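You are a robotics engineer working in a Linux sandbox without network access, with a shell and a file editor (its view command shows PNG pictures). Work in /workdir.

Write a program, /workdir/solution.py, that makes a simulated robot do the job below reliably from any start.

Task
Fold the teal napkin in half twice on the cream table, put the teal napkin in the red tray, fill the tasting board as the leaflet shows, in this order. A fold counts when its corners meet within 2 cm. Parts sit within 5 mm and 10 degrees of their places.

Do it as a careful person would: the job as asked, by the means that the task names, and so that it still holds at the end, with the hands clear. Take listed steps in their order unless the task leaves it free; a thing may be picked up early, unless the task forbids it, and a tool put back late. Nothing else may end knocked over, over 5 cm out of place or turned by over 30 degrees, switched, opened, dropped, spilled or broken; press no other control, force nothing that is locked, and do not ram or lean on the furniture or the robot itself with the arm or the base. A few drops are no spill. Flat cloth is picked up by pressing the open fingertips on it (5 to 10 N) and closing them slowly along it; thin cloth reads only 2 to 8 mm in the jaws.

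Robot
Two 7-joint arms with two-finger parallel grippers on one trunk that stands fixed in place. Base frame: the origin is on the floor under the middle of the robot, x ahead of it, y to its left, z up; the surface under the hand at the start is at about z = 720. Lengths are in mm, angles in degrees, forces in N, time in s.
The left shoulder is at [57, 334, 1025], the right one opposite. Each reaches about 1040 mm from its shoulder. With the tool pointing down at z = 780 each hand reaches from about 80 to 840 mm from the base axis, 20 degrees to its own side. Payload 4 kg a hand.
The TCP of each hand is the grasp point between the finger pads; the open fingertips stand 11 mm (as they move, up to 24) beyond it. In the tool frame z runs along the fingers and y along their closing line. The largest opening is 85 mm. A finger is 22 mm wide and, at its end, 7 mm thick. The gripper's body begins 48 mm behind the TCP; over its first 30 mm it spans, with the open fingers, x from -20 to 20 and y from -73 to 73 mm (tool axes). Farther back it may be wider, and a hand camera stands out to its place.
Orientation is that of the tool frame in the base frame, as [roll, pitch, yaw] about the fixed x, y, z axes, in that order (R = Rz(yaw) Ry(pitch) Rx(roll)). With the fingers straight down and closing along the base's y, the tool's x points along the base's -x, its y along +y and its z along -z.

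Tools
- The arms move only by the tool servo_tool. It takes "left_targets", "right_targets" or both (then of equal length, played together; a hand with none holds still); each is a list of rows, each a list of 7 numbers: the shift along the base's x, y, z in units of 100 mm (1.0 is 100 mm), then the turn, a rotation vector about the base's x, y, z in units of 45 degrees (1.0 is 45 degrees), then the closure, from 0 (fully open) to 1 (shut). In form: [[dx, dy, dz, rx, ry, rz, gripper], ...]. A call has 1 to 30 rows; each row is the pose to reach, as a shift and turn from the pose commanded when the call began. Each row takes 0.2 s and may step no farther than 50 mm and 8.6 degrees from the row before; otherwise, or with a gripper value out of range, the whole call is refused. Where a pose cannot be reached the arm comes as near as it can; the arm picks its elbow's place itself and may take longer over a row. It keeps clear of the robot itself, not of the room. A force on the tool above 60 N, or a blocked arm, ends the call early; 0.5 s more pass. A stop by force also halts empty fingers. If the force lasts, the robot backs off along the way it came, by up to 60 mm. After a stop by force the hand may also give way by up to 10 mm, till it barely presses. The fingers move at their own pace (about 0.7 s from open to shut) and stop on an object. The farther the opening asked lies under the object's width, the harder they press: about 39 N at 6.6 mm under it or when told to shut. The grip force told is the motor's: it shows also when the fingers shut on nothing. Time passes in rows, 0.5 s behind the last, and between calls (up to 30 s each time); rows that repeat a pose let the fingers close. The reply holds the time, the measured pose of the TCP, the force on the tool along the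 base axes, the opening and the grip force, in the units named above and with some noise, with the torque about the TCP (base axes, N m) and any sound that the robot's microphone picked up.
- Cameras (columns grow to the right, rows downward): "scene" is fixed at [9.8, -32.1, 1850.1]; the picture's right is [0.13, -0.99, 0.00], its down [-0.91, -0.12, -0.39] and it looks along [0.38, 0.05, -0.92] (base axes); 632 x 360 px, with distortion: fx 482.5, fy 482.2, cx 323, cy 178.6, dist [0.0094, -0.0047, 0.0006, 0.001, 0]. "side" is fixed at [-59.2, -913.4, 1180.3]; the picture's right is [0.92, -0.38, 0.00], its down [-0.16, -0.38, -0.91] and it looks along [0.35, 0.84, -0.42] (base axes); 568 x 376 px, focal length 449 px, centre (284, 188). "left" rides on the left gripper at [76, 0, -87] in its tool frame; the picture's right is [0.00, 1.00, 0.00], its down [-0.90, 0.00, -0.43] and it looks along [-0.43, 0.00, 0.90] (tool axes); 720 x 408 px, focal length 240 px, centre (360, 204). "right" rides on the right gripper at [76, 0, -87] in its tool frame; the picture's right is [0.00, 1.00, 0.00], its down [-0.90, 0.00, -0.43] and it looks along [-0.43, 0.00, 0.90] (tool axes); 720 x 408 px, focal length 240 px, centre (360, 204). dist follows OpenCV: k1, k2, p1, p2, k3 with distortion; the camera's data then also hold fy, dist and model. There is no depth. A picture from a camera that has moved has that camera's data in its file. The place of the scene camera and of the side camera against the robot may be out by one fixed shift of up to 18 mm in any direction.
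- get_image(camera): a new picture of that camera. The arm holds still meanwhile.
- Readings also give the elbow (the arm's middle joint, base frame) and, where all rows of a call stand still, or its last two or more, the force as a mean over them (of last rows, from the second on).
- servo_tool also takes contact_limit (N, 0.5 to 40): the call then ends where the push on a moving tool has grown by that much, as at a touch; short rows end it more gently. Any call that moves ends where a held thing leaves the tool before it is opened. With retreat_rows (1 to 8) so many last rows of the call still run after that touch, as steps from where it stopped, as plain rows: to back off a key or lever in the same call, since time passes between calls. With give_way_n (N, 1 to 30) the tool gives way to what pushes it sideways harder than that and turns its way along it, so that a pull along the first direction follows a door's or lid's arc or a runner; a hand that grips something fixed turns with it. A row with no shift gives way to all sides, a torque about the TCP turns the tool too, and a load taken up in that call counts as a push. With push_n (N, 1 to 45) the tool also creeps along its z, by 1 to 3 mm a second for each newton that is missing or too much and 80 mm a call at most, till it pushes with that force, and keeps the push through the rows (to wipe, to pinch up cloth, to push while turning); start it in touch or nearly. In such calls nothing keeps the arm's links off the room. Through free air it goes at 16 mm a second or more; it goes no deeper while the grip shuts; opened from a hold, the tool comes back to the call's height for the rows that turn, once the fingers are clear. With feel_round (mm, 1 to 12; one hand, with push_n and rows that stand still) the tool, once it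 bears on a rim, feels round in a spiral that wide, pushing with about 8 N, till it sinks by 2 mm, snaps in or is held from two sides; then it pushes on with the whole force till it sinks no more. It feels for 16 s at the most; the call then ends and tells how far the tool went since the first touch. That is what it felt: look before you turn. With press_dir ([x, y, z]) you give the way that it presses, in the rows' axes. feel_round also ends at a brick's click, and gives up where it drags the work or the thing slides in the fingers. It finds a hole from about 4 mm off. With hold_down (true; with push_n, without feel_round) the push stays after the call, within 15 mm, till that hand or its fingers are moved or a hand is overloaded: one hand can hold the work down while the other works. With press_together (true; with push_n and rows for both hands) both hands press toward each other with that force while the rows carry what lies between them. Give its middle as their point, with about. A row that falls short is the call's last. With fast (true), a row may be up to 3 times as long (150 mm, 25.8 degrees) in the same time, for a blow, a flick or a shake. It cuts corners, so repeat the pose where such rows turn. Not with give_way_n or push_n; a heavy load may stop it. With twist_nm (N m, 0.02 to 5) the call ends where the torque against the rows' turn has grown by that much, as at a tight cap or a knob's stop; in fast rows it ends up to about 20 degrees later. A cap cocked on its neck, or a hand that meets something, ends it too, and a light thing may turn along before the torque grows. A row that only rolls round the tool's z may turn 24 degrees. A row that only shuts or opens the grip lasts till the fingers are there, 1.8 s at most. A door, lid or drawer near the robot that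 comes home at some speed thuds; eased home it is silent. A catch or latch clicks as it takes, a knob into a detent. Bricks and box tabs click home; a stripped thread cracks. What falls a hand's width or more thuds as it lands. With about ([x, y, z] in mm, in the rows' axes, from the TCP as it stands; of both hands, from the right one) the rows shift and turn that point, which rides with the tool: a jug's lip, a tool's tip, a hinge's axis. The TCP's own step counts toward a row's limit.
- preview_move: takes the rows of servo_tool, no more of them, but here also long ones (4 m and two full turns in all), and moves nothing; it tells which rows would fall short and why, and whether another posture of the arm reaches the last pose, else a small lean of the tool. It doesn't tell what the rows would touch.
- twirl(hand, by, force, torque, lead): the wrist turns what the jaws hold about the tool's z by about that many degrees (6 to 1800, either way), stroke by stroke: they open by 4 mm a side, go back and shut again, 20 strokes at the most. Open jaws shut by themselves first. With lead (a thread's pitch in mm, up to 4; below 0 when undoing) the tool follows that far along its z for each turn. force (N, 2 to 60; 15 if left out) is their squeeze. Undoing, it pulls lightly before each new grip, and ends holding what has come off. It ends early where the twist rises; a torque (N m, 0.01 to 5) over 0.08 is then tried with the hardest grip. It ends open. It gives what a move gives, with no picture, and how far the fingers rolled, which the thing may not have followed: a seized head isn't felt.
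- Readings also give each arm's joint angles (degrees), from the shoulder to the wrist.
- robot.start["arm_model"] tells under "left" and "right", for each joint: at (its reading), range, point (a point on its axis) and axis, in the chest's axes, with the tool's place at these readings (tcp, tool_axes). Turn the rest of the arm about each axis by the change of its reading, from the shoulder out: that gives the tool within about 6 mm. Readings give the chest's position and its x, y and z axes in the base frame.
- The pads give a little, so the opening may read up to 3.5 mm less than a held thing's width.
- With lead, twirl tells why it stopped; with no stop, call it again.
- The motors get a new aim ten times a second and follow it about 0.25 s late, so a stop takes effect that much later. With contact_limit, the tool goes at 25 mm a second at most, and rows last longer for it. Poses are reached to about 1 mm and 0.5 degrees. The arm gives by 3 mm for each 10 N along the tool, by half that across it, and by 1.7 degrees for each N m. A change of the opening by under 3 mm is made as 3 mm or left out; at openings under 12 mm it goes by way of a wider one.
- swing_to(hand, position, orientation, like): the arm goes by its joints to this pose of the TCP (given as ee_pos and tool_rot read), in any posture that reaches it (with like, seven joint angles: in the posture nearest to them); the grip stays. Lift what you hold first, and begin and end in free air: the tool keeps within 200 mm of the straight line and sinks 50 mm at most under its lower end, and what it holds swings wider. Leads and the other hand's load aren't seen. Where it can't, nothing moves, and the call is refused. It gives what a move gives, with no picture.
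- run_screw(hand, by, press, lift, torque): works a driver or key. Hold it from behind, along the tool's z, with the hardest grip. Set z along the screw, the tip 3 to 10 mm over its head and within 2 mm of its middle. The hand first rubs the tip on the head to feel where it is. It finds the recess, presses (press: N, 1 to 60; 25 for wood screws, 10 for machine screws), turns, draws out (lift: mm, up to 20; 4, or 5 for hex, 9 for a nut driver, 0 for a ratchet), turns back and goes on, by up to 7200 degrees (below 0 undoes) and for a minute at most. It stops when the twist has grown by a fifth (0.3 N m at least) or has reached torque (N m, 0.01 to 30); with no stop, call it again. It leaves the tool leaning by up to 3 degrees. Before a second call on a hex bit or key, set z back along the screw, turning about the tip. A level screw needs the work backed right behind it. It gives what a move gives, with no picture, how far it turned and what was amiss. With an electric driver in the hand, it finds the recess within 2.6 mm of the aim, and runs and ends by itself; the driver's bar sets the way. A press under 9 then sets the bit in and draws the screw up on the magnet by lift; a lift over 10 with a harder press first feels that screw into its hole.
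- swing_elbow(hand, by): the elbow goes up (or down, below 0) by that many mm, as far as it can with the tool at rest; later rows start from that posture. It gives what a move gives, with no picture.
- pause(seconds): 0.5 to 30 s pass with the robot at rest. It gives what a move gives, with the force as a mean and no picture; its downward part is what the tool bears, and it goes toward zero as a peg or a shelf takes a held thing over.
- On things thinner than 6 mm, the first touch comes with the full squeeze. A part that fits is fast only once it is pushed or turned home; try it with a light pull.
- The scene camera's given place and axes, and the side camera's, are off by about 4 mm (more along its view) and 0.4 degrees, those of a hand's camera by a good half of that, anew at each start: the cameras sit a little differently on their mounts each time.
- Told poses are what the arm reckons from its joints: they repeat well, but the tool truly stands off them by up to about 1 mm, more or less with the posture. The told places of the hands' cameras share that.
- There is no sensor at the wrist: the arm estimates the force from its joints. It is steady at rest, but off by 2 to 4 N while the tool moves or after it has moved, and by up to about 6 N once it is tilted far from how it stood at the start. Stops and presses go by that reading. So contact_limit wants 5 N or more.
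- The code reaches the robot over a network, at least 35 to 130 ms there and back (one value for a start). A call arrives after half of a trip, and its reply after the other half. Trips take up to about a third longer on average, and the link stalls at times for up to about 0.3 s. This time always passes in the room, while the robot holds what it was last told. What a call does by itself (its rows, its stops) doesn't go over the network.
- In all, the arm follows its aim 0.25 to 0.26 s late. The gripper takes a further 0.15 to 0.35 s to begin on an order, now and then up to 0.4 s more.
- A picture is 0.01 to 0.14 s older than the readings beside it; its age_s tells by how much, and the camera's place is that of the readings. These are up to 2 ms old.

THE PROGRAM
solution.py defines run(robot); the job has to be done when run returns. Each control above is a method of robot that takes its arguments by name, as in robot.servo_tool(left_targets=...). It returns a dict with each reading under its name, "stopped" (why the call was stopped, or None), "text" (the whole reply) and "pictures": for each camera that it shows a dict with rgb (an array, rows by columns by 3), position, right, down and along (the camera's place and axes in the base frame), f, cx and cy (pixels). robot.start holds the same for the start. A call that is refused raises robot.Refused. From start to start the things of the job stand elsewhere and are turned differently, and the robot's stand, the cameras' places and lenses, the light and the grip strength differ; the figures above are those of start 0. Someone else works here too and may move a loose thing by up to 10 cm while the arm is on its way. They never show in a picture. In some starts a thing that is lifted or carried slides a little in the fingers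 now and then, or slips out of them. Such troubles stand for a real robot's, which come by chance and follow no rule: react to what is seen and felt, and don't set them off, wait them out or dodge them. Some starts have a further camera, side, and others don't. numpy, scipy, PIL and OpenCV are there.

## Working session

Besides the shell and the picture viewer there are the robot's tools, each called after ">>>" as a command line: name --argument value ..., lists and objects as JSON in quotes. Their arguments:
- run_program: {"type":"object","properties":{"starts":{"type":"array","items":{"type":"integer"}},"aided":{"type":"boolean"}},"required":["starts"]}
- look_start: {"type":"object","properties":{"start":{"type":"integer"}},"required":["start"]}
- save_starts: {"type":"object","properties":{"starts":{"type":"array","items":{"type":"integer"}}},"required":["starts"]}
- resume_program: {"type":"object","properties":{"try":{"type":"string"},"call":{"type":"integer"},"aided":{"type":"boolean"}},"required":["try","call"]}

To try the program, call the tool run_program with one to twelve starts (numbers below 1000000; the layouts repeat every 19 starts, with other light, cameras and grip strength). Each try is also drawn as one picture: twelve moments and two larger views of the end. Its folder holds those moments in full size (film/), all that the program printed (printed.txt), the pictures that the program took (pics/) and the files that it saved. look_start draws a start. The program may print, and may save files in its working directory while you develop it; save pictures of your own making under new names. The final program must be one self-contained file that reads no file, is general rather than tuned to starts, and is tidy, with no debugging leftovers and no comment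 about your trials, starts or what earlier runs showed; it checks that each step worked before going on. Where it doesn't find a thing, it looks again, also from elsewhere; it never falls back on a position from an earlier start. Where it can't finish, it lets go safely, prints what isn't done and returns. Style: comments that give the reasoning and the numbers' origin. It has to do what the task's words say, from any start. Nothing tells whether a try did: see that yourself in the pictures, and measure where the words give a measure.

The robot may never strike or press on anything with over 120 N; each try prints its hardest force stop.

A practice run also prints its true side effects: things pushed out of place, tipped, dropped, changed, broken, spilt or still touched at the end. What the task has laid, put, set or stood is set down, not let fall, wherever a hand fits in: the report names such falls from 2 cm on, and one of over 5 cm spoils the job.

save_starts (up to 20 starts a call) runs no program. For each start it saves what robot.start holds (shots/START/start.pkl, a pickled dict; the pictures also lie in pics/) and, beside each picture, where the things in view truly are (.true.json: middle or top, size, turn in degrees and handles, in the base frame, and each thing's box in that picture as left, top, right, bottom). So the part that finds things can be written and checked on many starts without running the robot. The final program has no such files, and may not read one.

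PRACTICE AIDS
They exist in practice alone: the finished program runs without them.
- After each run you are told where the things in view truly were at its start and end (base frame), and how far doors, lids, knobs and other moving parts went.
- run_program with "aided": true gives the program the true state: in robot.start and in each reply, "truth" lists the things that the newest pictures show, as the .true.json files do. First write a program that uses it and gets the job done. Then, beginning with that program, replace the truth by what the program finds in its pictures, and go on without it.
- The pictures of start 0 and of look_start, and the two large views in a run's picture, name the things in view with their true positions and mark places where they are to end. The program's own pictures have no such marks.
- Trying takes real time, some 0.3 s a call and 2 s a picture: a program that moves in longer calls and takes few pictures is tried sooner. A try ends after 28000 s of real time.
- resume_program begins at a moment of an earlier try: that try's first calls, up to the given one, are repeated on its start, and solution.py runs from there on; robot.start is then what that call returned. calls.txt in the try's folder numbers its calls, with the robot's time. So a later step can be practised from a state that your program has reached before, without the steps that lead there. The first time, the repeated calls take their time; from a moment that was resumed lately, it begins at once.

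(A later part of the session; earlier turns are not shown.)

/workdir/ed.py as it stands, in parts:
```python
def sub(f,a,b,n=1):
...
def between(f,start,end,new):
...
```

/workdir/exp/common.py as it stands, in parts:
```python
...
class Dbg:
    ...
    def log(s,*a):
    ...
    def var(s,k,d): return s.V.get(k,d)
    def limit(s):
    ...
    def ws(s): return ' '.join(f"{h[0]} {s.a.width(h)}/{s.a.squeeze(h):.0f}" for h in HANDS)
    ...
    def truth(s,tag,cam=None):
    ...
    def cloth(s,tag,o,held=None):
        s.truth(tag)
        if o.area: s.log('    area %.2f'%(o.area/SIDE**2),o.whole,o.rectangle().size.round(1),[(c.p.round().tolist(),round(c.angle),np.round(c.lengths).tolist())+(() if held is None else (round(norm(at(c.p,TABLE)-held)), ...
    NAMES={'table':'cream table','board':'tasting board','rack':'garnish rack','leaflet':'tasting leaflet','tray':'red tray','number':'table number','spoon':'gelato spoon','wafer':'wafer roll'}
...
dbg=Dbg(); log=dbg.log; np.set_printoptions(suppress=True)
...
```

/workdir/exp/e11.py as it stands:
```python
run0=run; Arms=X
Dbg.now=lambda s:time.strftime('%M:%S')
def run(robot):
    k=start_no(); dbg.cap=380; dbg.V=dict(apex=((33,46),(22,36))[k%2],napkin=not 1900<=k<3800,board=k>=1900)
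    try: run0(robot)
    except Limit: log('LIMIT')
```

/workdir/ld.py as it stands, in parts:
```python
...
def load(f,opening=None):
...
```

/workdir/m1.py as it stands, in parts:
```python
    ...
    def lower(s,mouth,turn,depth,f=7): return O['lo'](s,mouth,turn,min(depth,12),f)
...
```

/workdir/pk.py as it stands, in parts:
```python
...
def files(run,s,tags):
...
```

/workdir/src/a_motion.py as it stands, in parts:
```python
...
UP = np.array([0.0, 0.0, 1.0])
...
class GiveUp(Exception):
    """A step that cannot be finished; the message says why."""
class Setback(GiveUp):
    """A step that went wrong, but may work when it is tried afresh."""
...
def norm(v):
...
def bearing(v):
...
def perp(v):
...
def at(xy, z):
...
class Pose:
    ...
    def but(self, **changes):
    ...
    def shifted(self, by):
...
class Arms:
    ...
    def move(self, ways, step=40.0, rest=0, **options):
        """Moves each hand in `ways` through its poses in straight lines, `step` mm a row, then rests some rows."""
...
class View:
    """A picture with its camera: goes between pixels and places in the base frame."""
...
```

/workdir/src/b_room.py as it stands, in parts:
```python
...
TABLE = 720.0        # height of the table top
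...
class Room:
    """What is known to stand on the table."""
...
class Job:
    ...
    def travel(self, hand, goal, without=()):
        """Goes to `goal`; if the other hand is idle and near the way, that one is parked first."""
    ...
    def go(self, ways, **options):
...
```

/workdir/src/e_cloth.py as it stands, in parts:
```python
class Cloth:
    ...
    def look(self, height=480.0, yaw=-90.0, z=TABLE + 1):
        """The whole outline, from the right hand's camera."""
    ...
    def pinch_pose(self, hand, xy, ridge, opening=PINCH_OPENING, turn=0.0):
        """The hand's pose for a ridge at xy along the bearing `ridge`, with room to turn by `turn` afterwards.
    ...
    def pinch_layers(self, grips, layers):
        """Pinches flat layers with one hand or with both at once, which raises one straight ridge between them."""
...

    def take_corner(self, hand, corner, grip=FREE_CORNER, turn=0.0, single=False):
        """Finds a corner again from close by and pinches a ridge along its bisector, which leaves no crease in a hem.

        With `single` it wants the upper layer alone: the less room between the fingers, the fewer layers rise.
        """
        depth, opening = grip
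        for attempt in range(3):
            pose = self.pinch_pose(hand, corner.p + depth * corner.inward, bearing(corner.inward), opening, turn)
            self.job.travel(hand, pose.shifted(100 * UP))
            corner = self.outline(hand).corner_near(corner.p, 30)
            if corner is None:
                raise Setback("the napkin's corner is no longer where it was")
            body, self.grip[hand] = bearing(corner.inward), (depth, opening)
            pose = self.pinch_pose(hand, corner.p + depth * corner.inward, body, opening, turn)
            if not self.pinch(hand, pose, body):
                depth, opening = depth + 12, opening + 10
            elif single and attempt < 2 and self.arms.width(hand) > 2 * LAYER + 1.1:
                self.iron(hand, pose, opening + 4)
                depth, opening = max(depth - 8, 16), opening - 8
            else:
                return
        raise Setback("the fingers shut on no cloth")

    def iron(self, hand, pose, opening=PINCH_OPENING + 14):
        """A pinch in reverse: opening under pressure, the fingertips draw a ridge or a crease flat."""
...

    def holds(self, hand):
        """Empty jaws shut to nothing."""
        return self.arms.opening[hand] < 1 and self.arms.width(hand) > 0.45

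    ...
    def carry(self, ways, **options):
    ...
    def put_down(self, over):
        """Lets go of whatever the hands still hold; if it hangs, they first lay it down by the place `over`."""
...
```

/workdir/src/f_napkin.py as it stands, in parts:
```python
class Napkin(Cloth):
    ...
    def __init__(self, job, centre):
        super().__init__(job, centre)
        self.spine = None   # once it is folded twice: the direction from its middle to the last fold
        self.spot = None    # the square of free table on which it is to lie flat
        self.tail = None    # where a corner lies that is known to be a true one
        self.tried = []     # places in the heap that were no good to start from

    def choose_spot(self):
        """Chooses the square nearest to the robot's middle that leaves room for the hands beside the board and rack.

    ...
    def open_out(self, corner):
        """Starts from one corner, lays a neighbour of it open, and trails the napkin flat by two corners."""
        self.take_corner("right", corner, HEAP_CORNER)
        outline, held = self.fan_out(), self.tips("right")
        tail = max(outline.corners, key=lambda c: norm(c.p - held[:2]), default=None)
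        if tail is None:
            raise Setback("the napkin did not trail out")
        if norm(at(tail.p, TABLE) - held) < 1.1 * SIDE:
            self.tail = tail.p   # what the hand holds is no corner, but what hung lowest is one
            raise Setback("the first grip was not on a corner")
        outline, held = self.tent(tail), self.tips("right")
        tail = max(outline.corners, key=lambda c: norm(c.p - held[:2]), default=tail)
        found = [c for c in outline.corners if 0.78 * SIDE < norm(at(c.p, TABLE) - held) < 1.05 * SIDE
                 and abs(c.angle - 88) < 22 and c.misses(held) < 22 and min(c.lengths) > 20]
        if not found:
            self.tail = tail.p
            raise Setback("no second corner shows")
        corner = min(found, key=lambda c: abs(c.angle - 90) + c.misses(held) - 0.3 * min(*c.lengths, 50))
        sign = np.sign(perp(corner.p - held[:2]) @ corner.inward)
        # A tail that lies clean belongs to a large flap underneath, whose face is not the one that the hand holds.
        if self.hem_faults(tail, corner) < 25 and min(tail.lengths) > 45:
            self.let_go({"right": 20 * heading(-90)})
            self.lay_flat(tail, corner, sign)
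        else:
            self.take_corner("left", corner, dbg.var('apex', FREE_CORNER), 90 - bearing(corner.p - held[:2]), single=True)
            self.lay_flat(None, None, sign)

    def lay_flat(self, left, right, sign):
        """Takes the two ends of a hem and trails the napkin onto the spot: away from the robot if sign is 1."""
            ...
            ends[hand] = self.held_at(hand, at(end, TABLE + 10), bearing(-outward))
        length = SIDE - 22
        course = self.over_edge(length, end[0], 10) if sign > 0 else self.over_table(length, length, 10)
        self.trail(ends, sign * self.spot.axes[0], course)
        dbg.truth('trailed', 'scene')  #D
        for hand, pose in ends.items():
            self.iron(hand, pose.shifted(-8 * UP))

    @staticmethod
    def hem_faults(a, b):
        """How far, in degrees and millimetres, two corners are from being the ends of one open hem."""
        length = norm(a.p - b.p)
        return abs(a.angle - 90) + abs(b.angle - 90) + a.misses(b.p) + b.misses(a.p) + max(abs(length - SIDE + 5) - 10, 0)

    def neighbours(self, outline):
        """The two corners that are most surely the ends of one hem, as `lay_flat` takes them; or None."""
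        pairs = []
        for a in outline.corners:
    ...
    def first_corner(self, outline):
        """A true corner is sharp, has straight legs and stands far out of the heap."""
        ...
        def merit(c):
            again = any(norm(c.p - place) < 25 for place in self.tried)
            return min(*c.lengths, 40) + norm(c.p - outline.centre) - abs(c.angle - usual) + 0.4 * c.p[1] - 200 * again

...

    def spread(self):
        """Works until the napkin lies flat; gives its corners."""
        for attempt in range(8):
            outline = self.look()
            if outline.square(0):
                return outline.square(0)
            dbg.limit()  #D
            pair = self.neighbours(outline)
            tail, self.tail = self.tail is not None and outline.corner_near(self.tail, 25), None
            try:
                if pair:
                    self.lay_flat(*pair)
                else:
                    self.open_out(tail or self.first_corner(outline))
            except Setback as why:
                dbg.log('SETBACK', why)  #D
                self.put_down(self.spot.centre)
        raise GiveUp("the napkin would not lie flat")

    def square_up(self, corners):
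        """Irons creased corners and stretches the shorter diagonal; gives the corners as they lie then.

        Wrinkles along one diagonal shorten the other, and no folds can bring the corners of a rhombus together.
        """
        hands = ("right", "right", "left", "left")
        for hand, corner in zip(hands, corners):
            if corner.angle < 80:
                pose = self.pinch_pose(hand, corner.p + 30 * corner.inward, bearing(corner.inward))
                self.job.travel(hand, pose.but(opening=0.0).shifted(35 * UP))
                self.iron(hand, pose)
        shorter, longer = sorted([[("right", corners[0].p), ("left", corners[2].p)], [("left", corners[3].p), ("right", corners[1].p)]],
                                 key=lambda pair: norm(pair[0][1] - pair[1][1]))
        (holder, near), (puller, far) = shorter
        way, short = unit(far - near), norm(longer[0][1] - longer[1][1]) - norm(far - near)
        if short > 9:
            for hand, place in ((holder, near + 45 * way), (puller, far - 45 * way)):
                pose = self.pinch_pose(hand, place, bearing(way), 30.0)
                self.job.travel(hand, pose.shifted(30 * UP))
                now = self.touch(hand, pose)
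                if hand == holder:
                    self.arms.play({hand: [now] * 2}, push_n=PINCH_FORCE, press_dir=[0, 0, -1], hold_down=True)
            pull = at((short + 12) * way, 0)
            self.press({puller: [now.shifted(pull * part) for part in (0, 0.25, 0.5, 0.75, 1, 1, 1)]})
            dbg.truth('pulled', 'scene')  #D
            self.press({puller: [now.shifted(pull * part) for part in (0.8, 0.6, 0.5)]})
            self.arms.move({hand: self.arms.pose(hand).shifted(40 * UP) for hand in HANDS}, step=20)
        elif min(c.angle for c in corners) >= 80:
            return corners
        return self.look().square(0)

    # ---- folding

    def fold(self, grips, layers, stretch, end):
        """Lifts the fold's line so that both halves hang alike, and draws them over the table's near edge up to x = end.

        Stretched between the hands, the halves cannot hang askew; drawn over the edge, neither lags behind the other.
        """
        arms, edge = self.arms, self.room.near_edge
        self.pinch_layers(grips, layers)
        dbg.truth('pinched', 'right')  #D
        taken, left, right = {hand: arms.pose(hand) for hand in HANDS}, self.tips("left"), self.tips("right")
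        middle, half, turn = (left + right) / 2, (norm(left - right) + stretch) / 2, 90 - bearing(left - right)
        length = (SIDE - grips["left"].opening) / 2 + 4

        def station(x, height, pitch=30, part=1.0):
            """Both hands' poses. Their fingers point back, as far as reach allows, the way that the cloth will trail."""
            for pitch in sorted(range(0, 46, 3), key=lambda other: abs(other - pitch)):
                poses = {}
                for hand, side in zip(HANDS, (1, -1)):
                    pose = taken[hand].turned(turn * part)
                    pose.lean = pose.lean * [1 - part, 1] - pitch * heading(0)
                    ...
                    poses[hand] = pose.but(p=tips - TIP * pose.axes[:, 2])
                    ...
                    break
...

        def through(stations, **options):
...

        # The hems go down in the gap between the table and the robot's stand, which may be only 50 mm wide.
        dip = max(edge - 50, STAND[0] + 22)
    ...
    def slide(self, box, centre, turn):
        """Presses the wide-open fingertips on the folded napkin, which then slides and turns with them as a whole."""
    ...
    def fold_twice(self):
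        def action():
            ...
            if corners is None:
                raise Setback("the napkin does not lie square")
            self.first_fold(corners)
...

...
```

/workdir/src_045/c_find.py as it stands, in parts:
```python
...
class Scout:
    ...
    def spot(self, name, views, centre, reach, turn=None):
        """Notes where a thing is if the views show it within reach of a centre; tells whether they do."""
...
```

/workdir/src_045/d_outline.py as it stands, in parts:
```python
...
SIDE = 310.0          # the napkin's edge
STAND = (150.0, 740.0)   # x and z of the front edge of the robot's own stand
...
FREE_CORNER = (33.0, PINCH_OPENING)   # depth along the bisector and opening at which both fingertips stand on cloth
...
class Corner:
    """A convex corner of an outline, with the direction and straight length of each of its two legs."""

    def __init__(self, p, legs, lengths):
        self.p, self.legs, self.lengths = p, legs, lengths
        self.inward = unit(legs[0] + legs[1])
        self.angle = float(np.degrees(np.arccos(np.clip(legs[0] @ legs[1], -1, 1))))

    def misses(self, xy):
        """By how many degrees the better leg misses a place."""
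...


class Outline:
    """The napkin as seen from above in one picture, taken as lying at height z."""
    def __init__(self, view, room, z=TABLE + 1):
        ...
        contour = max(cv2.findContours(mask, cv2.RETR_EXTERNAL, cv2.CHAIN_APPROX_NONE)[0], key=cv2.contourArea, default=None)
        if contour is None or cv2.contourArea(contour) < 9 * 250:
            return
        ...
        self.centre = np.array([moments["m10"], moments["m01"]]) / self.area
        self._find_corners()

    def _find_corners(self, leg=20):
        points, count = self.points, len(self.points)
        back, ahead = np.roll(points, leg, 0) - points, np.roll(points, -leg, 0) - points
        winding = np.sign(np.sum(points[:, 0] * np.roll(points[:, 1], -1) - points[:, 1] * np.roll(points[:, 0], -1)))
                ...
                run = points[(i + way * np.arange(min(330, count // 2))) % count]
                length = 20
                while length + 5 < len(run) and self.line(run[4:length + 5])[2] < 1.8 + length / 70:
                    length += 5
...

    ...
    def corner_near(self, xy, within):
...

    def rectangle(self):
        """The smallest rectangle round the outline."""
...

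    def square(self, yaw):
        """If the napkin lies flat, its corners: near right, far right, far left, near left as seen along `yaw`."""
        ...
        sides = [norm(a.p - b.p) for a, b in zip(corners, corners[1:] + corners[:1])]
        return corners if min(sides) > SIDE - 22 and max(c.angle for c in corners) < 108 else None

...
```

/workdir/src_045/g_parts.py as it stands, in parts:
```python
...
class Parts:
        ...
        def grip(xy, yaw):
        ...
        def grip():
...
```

View /workdir/view/m.png

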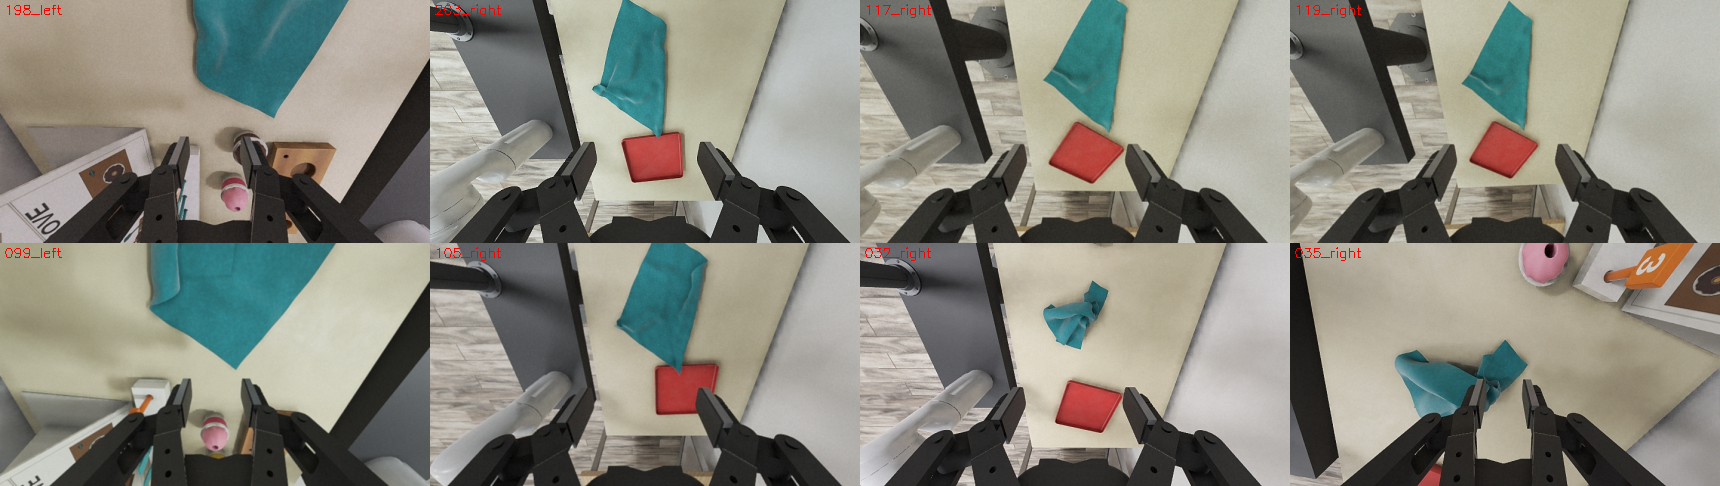

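```bash
cd /workdir && cp -r src src_056 && python3 - <<'E'
from ed import *
f='src/d_outline.py'
sub(f,'''    """A convex corner of an outline, with the direction and straight length of each of its two legs."""

    def __init__(self, p, legs, lengths):
        self.p, self.legs, self.lengths = p, legs, lengths
''','''    """A convex corner of an outline: its legs' directions and straight lengths, and by how much its tip is missing."""

    def __init__(self, p, legs, lengths, blunt=0.0):
        self.p, self.legs, self.lengths, self.blunt = p, legs, lengths, blunt
''')
sub(f,'''        self._find_corners()

    def _find_corners(self, leg=20):
        points, count = self.points, len(self.points)
''','''        self.corners = self._find_corners(20, 4)
        # Where a tip is curled up, the corner shows only in the longer straight hems that lead to it.
        for corner in self._find_corners(50, 18):
            near = [c for c in self.corners if norm(c.p - corner.p) < 30]
            if corner.angle < 108 and min(corner.lengths) > 65 and all(c.angle > 105 for c in near):
                self.corners = [c for c in self.corners if c not in near] + [corner]

    def _find_corners(self, leg, skip):
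        """The corners between legs of at least that length, which are taken to begin `skip` mm from the tip."""
        points, count, corners = self.points, len(self.points), []
''')
between(f,'''                length = 20
''','''    @staticmethod
    def line''','''                length = leg
                while length + 5 < len(run) and self.line(run[skip:length + 5])[2] < 1.8 + length / 70:
                    length += 5
                lines.append(self.line(run[skip:min(length, skip + 41)]))
                lengths.append(norm(run[min(length, len(run) - 1)] - run[0]))
            (p, u, _), (q, v, _) = lines
            crossing = p + u * ((q - p) @ perp(v)) / (u @ perp(v)) if abs(u @ perp(v)) > 0.2 else points[i]
            place = crossing if norm(crossing - points[i]) < skip + 4 else points[i]
            corners.append(Corner(place, (u, v), lengths, float(np.linalg.norm(points - place, axis=1).min())))
        return corners

''')
sub(f,'''    def rectangle(self):''','''    def corner_like(self, corner, within):
        """The corner that another view showed, even if the cloth has been drawn or turned a little since."""
        near = [c for c in self.corners if norm(c.p - corner.p) < (within if c.inward @ corner.inward > 0.75 else 25)]
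        return min(near, key=lambda c: norm(c.p - corner.p) + 0.5 * abs(c.angle - corner.angle) - 0.3 * min(*c.lengths, 50), default=None)

    def rectangle(self):''')
sub(f,'min(sides) > SIDE - 22 and','min(sides) > SIDE - 30 and')
sub(f,'''        if contour is None or cv2.contourArea(contour) < 9 * 250:''','''        if contour is None or cv2.contourArea(contour) < 9 * 250:''')
f='src/e_cloth.py'
sub(f,'corner = self.outline(hand).corner_near(corner.p, 30)','corner = self.outline(hand).corner_like(corner, 70)')
sub(f,'''    def holds(self, hand):''','''    def uncurl(self, hand, corner):
        """Strokes a curled tip outwards and presses it flat; it is met near its end, or the whole cloth would slide."""
        pose = self.pinch_pose(hand, corner.p + 7 * corner.inward, bearing(corner.inward) + 90, 0.0)
        self.job.travel(hand, pose.shifted(at(30 * corner.inward, 40)))
        self.job.go({hand: [pose.shifted(at(30 * corner.inward, 10)), pose.shifted(at(9 * corner.inward, 8))]}, step=12)
        self.arms.move({hand: [pose.shifted(2 * UP), pose.shifted(-8 * UP)]}, step=4, contact_limit=5)
        self.job.go({hand: pose.shifted(40 * UP)}, step=20)

    def holds(self, hand):''')
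f='src/f_napkin.py'
sub(f,'''if 0.78 * SIDE < norm(at(c.p, TABLE) - held) < 1.05 * SIDE
                 and abs(c.angle - 88) < 22 and c.misses(held) < 22 and min(c.lengths) > 20]''','''if 0.68 * SIDE < norm(at(c.p, TABLE) - held) < 1.05 * SIDE
                 and abs(c.angle - 88) < 24 and c.misses(held) < 28 and min(c.lengths) > 20]''')
sub(f,"dbg.var('apex', FREE_CORNER)","FREE_CORNER")
sub(f,"+ a.misses(b.p) + b.misses(a.p) + max(","+ a.misses(b.p) + b.misses(a.p) + a.blunt + b.blunt + max(")
sub(f,"- abs(c.angle - usual) + 0.4","- abs(c.angle - usual) - 2 * c.blunt + 0.4")
between(f,'''    def spread(self):''','''        shorter, longer = sorted(''','''    def spread(self):
        """Works until the napkin lies flat; gives its corners."""
        smoothed = 0
        while self.arms.reply["clock"] < self.deadline:
            outline = self.look()
            corners = outline.square(0)
            dbg.limit()  #D
            try:
                if corners and smoothed < 2 and self.smooth(corners, smoothed):
                    smoothed += 1
                    continue
                # The longer it has taken, the more creases there are that no handling will take out.
                flaw = 6 + len(self.tried) + self.relaid
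                if corners and all(a.blunt < flaw and norm(a.p - b.p) > SIDE - 13 - flaw for a, b in zip(corners, corners[1:] + corners[:1])):
                    return corners
                pair, smoothed = self.neighbours(outline), 0
                tail, self.tail = self.tail is not None and outline.corner_near(self.tail, 25), None
                if pair:
                    self.relaid += 2
                    self.lay_flat(*pair)
                else:
                    self.open_out(tail or self.first_corner(outline))
            except Setback as why:
                dbg.log('SETBACK', why)  #D
                self.put_down(self.spot.centre)
        raise GiveUp("the napkin would not lie flat")

    def smooth(self, corners, again):
        """Flattens creased and curled corners and stretches the shorter diagonal; tells whether there was need.

        Wrinkles along one diagonal shorten the other, and no folds can bring the corners of a rhombus together.
        """
        faulty = [(hand, c) for hand, c in zip(("right", "right", "left", "left"), corners) if c.angle < 80 or c.blunt > 4.5]
        for hand, corner in faulty:
            dbg.log('  smooth', hand, round(corner.angle), round(corner.blunt, 1))  #D
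            if corner.blunt > 4.5:
                self.uncurl(hand, corner)
            else:
                pose = self.pinch_pose(hand, corner.p + 30 * corner.inward, bearing(corner.inward))
                self.job.travel(hand, pose.but(opening=0.0).shifted(35 * UP))
                self.iron(hand, pose)
''')
sub(f,'''        if short > 9:
''','''        rhombus = short > (13 if again else 9)
        if rhombus:
''')
sub(f,'''        elif min(c.angle for c in corners) >= 80:
            return corners
        return self.look().square(0)
''','''        return rhombus or bool(faulty)
''')
sub(f,'''        self.tried = []     # places in the heap that were no good to start from
''','''        self.tried = []     # places in the heap that were no good to start from
        self.relaid = 0
        self.deadline = 1400.0
''')
sub(f,'def fold(self, grips, layers, stretch, end):','def fold(self, opening, stretch, end):')
sub(f,'''        self.pinch_layers(grips, layers)
''','')
sub(f,'(SIDE - grips["left"].opening) / 2 + 4','(SIDE - opening) / 2 + 4')
between(f,'''        # The hems go down in the gap''','''        dbg.truth('dipped\'''','''        # The hems go down in the gap between the table and the robot's stand, which may be only 50 mm wide.
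        # They splay by 20 mm each way, so they first pass the stand's top and then the table's, which is lower.
        dip = max(edge - 50, STAND[0] + 22)
        through([station(middle[0], 20, 0, 0), station(middle[0], 60, 0, 0)], step=20)
        dbg.log('  lifted', dbg.ws())  #D
        through([station(middle[0], length + 45, 0, 0), station(edge + 70, length + 45), station(dip + 24, length + 45)], step=20, rest=3)
        dbg.truth('hang', 'right'); dbg.log('  ', dbg.ws())  #D
        through([station(dip + 24, length - 6), station(dip, length - 10), station(dip, 20)], step=16, rest=2)
''')
sub(f,'''        self.fold(grips, 1, 8, self.spot''','''        self.pinch_layers(grips, 1)
        self.fold(50.0, 8, self.spot''')
sub(f,'''        self.fold(grips, 2, 6.5, max(''','''        # Left to itself, the lower layer rucks up beside a finger and stays partly outside the grip.
        # So the left hand, where the layers are one, first lifts both into a tent for the right hand to shut on.
        self.pinch_layers({"left": grips["left"]}, 2)
        self.carry({"left": self.arms.pose("left").shifted(dbg.var('lift', 15) * UP)}, step=8)
        dbg.truth('stage', 'right')  #D
        self.pinch_layers({"right": grips["right"]}, 2)
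        self.carry({"left": self.arms.pose("left").shifted(-dbg.var('lift', 15) * UP)}, step=8)
        self.fold(66.0, 6.5, max(''')
sub(f,'''            corners = self.square_up(self.spread())
''','''            corners = self.spread()
''')
sub(f,'''            if corners is None:
                raise Setback("the napkin does not lie square")
''','')
sub('exp/common.py',"round(c.angle),np.round(c.lengths).tolist())+","round(c.angle),np.round(c.lengths).tolist(),round(c.blunt))+")
sub('exp/e11.py',"apex=((33,46),(22,36))[k%2]","lift=(15,24)[k%2]")
E
./build.sh common e11; cat > t6.py <<'E'
import sys,glob,json,re,numpy as np,cv2
from PIL import Image
exec(''.join(open(f'src/{f}').read() for f in ('a_motion.py','b_room.py','d_outline.py')))
import pk
def view(f):
    j=json.load(open(f[:-4]+'.json')); j['rgb']=np.array(Image.open(f).convert('RGB')); return View(j,85)
if __name__=='__main__':
  for s in sys.argv[3:]:
    for f in pk.files(sys.argv[1],s,sys.argv[2].split(',')):
        o=Outline(view(f),Room())
        if sys.argv[2]=='tent' or o.area>0.85*SIDE**2 or o.area<0.3*SIDE**2 and float(f.split('/')[-1][:3])<90: print(s,f[-13:-10],'%.2f'%(o.area/SIDE**2),bool(o.square(0)),' '.join(f"({c.p[0]:.0f},{c.p[1]:.0f} a{c.angle:.0f} l{min(c.lengths):.0f} b{c.blunt:.1f})" for c in o.corners if c.angle<125))
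E
python3 t6.py 046 tent 61 63 65 71; python3 t6.py 046 look 57 58 59 60 61 62 66 69 71 74
```

```text
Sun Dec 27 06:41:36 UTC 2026Traceback (most recent call last):
  File "/workdir/t6.py", line 10, in <module>
    o=Outline(view(f),Room())
                      ~~~~^^
  File "<string>", line 425, in __init__
NameError: name 'SLOTS' is not defined
Traceback (most recent call last):
  File "/workdir/t6.py", line 10, in <module>
    o=Outline(view(f),Room())
                      ~~~~^^
  File "<string>", line 425, in __init__
NameError: name 'SLOTS' is not defined
```

```bash
cd /workdir; ls; wc -l src/*.py exp/common.py exp/e11.py; cat t6.py; cat build.sh
```

```text
__pycache__
af.py
build.sh
crop.py
ds.py
ed.py
exp
f2.sh
fs.py
geo.py
ld.py
lg.sh
m1.py
mock.py
mont.py
pics
pk.py
q
runs
shots
solution.py
spots.py
src
src_043
src_045
src_056
ss.py
start0
t1.py
t2.py
t3.py
t4.py
t5.py
t6.py
tr.py
tv.py
view
   360 src/a_motion.py
   204 src/b_room.py
   195 src/c_find.py
   124 src/d_outline.py
   243 src/e_cloth.py
   420 src/f_napkin.py
    51 src/f_tray.py
   302 src/g_parts.py
    43 src/h_run.py
    63 exp/common.py
     6 exp/e11.py
  2011 total
import sys,glob,json,re,numpy as np,cv2
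from PIL import Image
exec(''.join(open(f'src/{f}').read() for f in ('a_motion.py','b_room.py','d_outline.py')))
import pk
def view(f):
    j=json.load(open(f[:-4]+'.json')); j['rgb']=np.array(Image.open(f).convert('RGB')); return View(j,85)
if __name__=='__main__':
  for s in sys.argv[3:]:
    for f in pk.files(sys.argv[1],s,sys.argv[2].split(',')):
        o=Outline(view(f),Room())
        if sys.argv[2]=='tent' or o.area>0.85*SIDE**2 or o.area<0.3*SIDE**2 and float(f.split('/')[-1][:3])<90: print(s,f[-13:-10],'%.2f'%(o.area/SIDE**2),bool(o.square(0)),' '.join(f"({c.p[0]:.0f},{c.p[1]:.0f} a{c.angle:.0f} l{min(c.lengths):.0f} b{c.blunt:.1f})" for c in o.corners if c.angle<125))
#!/bin/bash
cd /workdir; cat src/*.py > solution.py; for f in "$@"; do cat exp/$f.py >> solution.py; done; python3 -m py_compile solution.py; date
```

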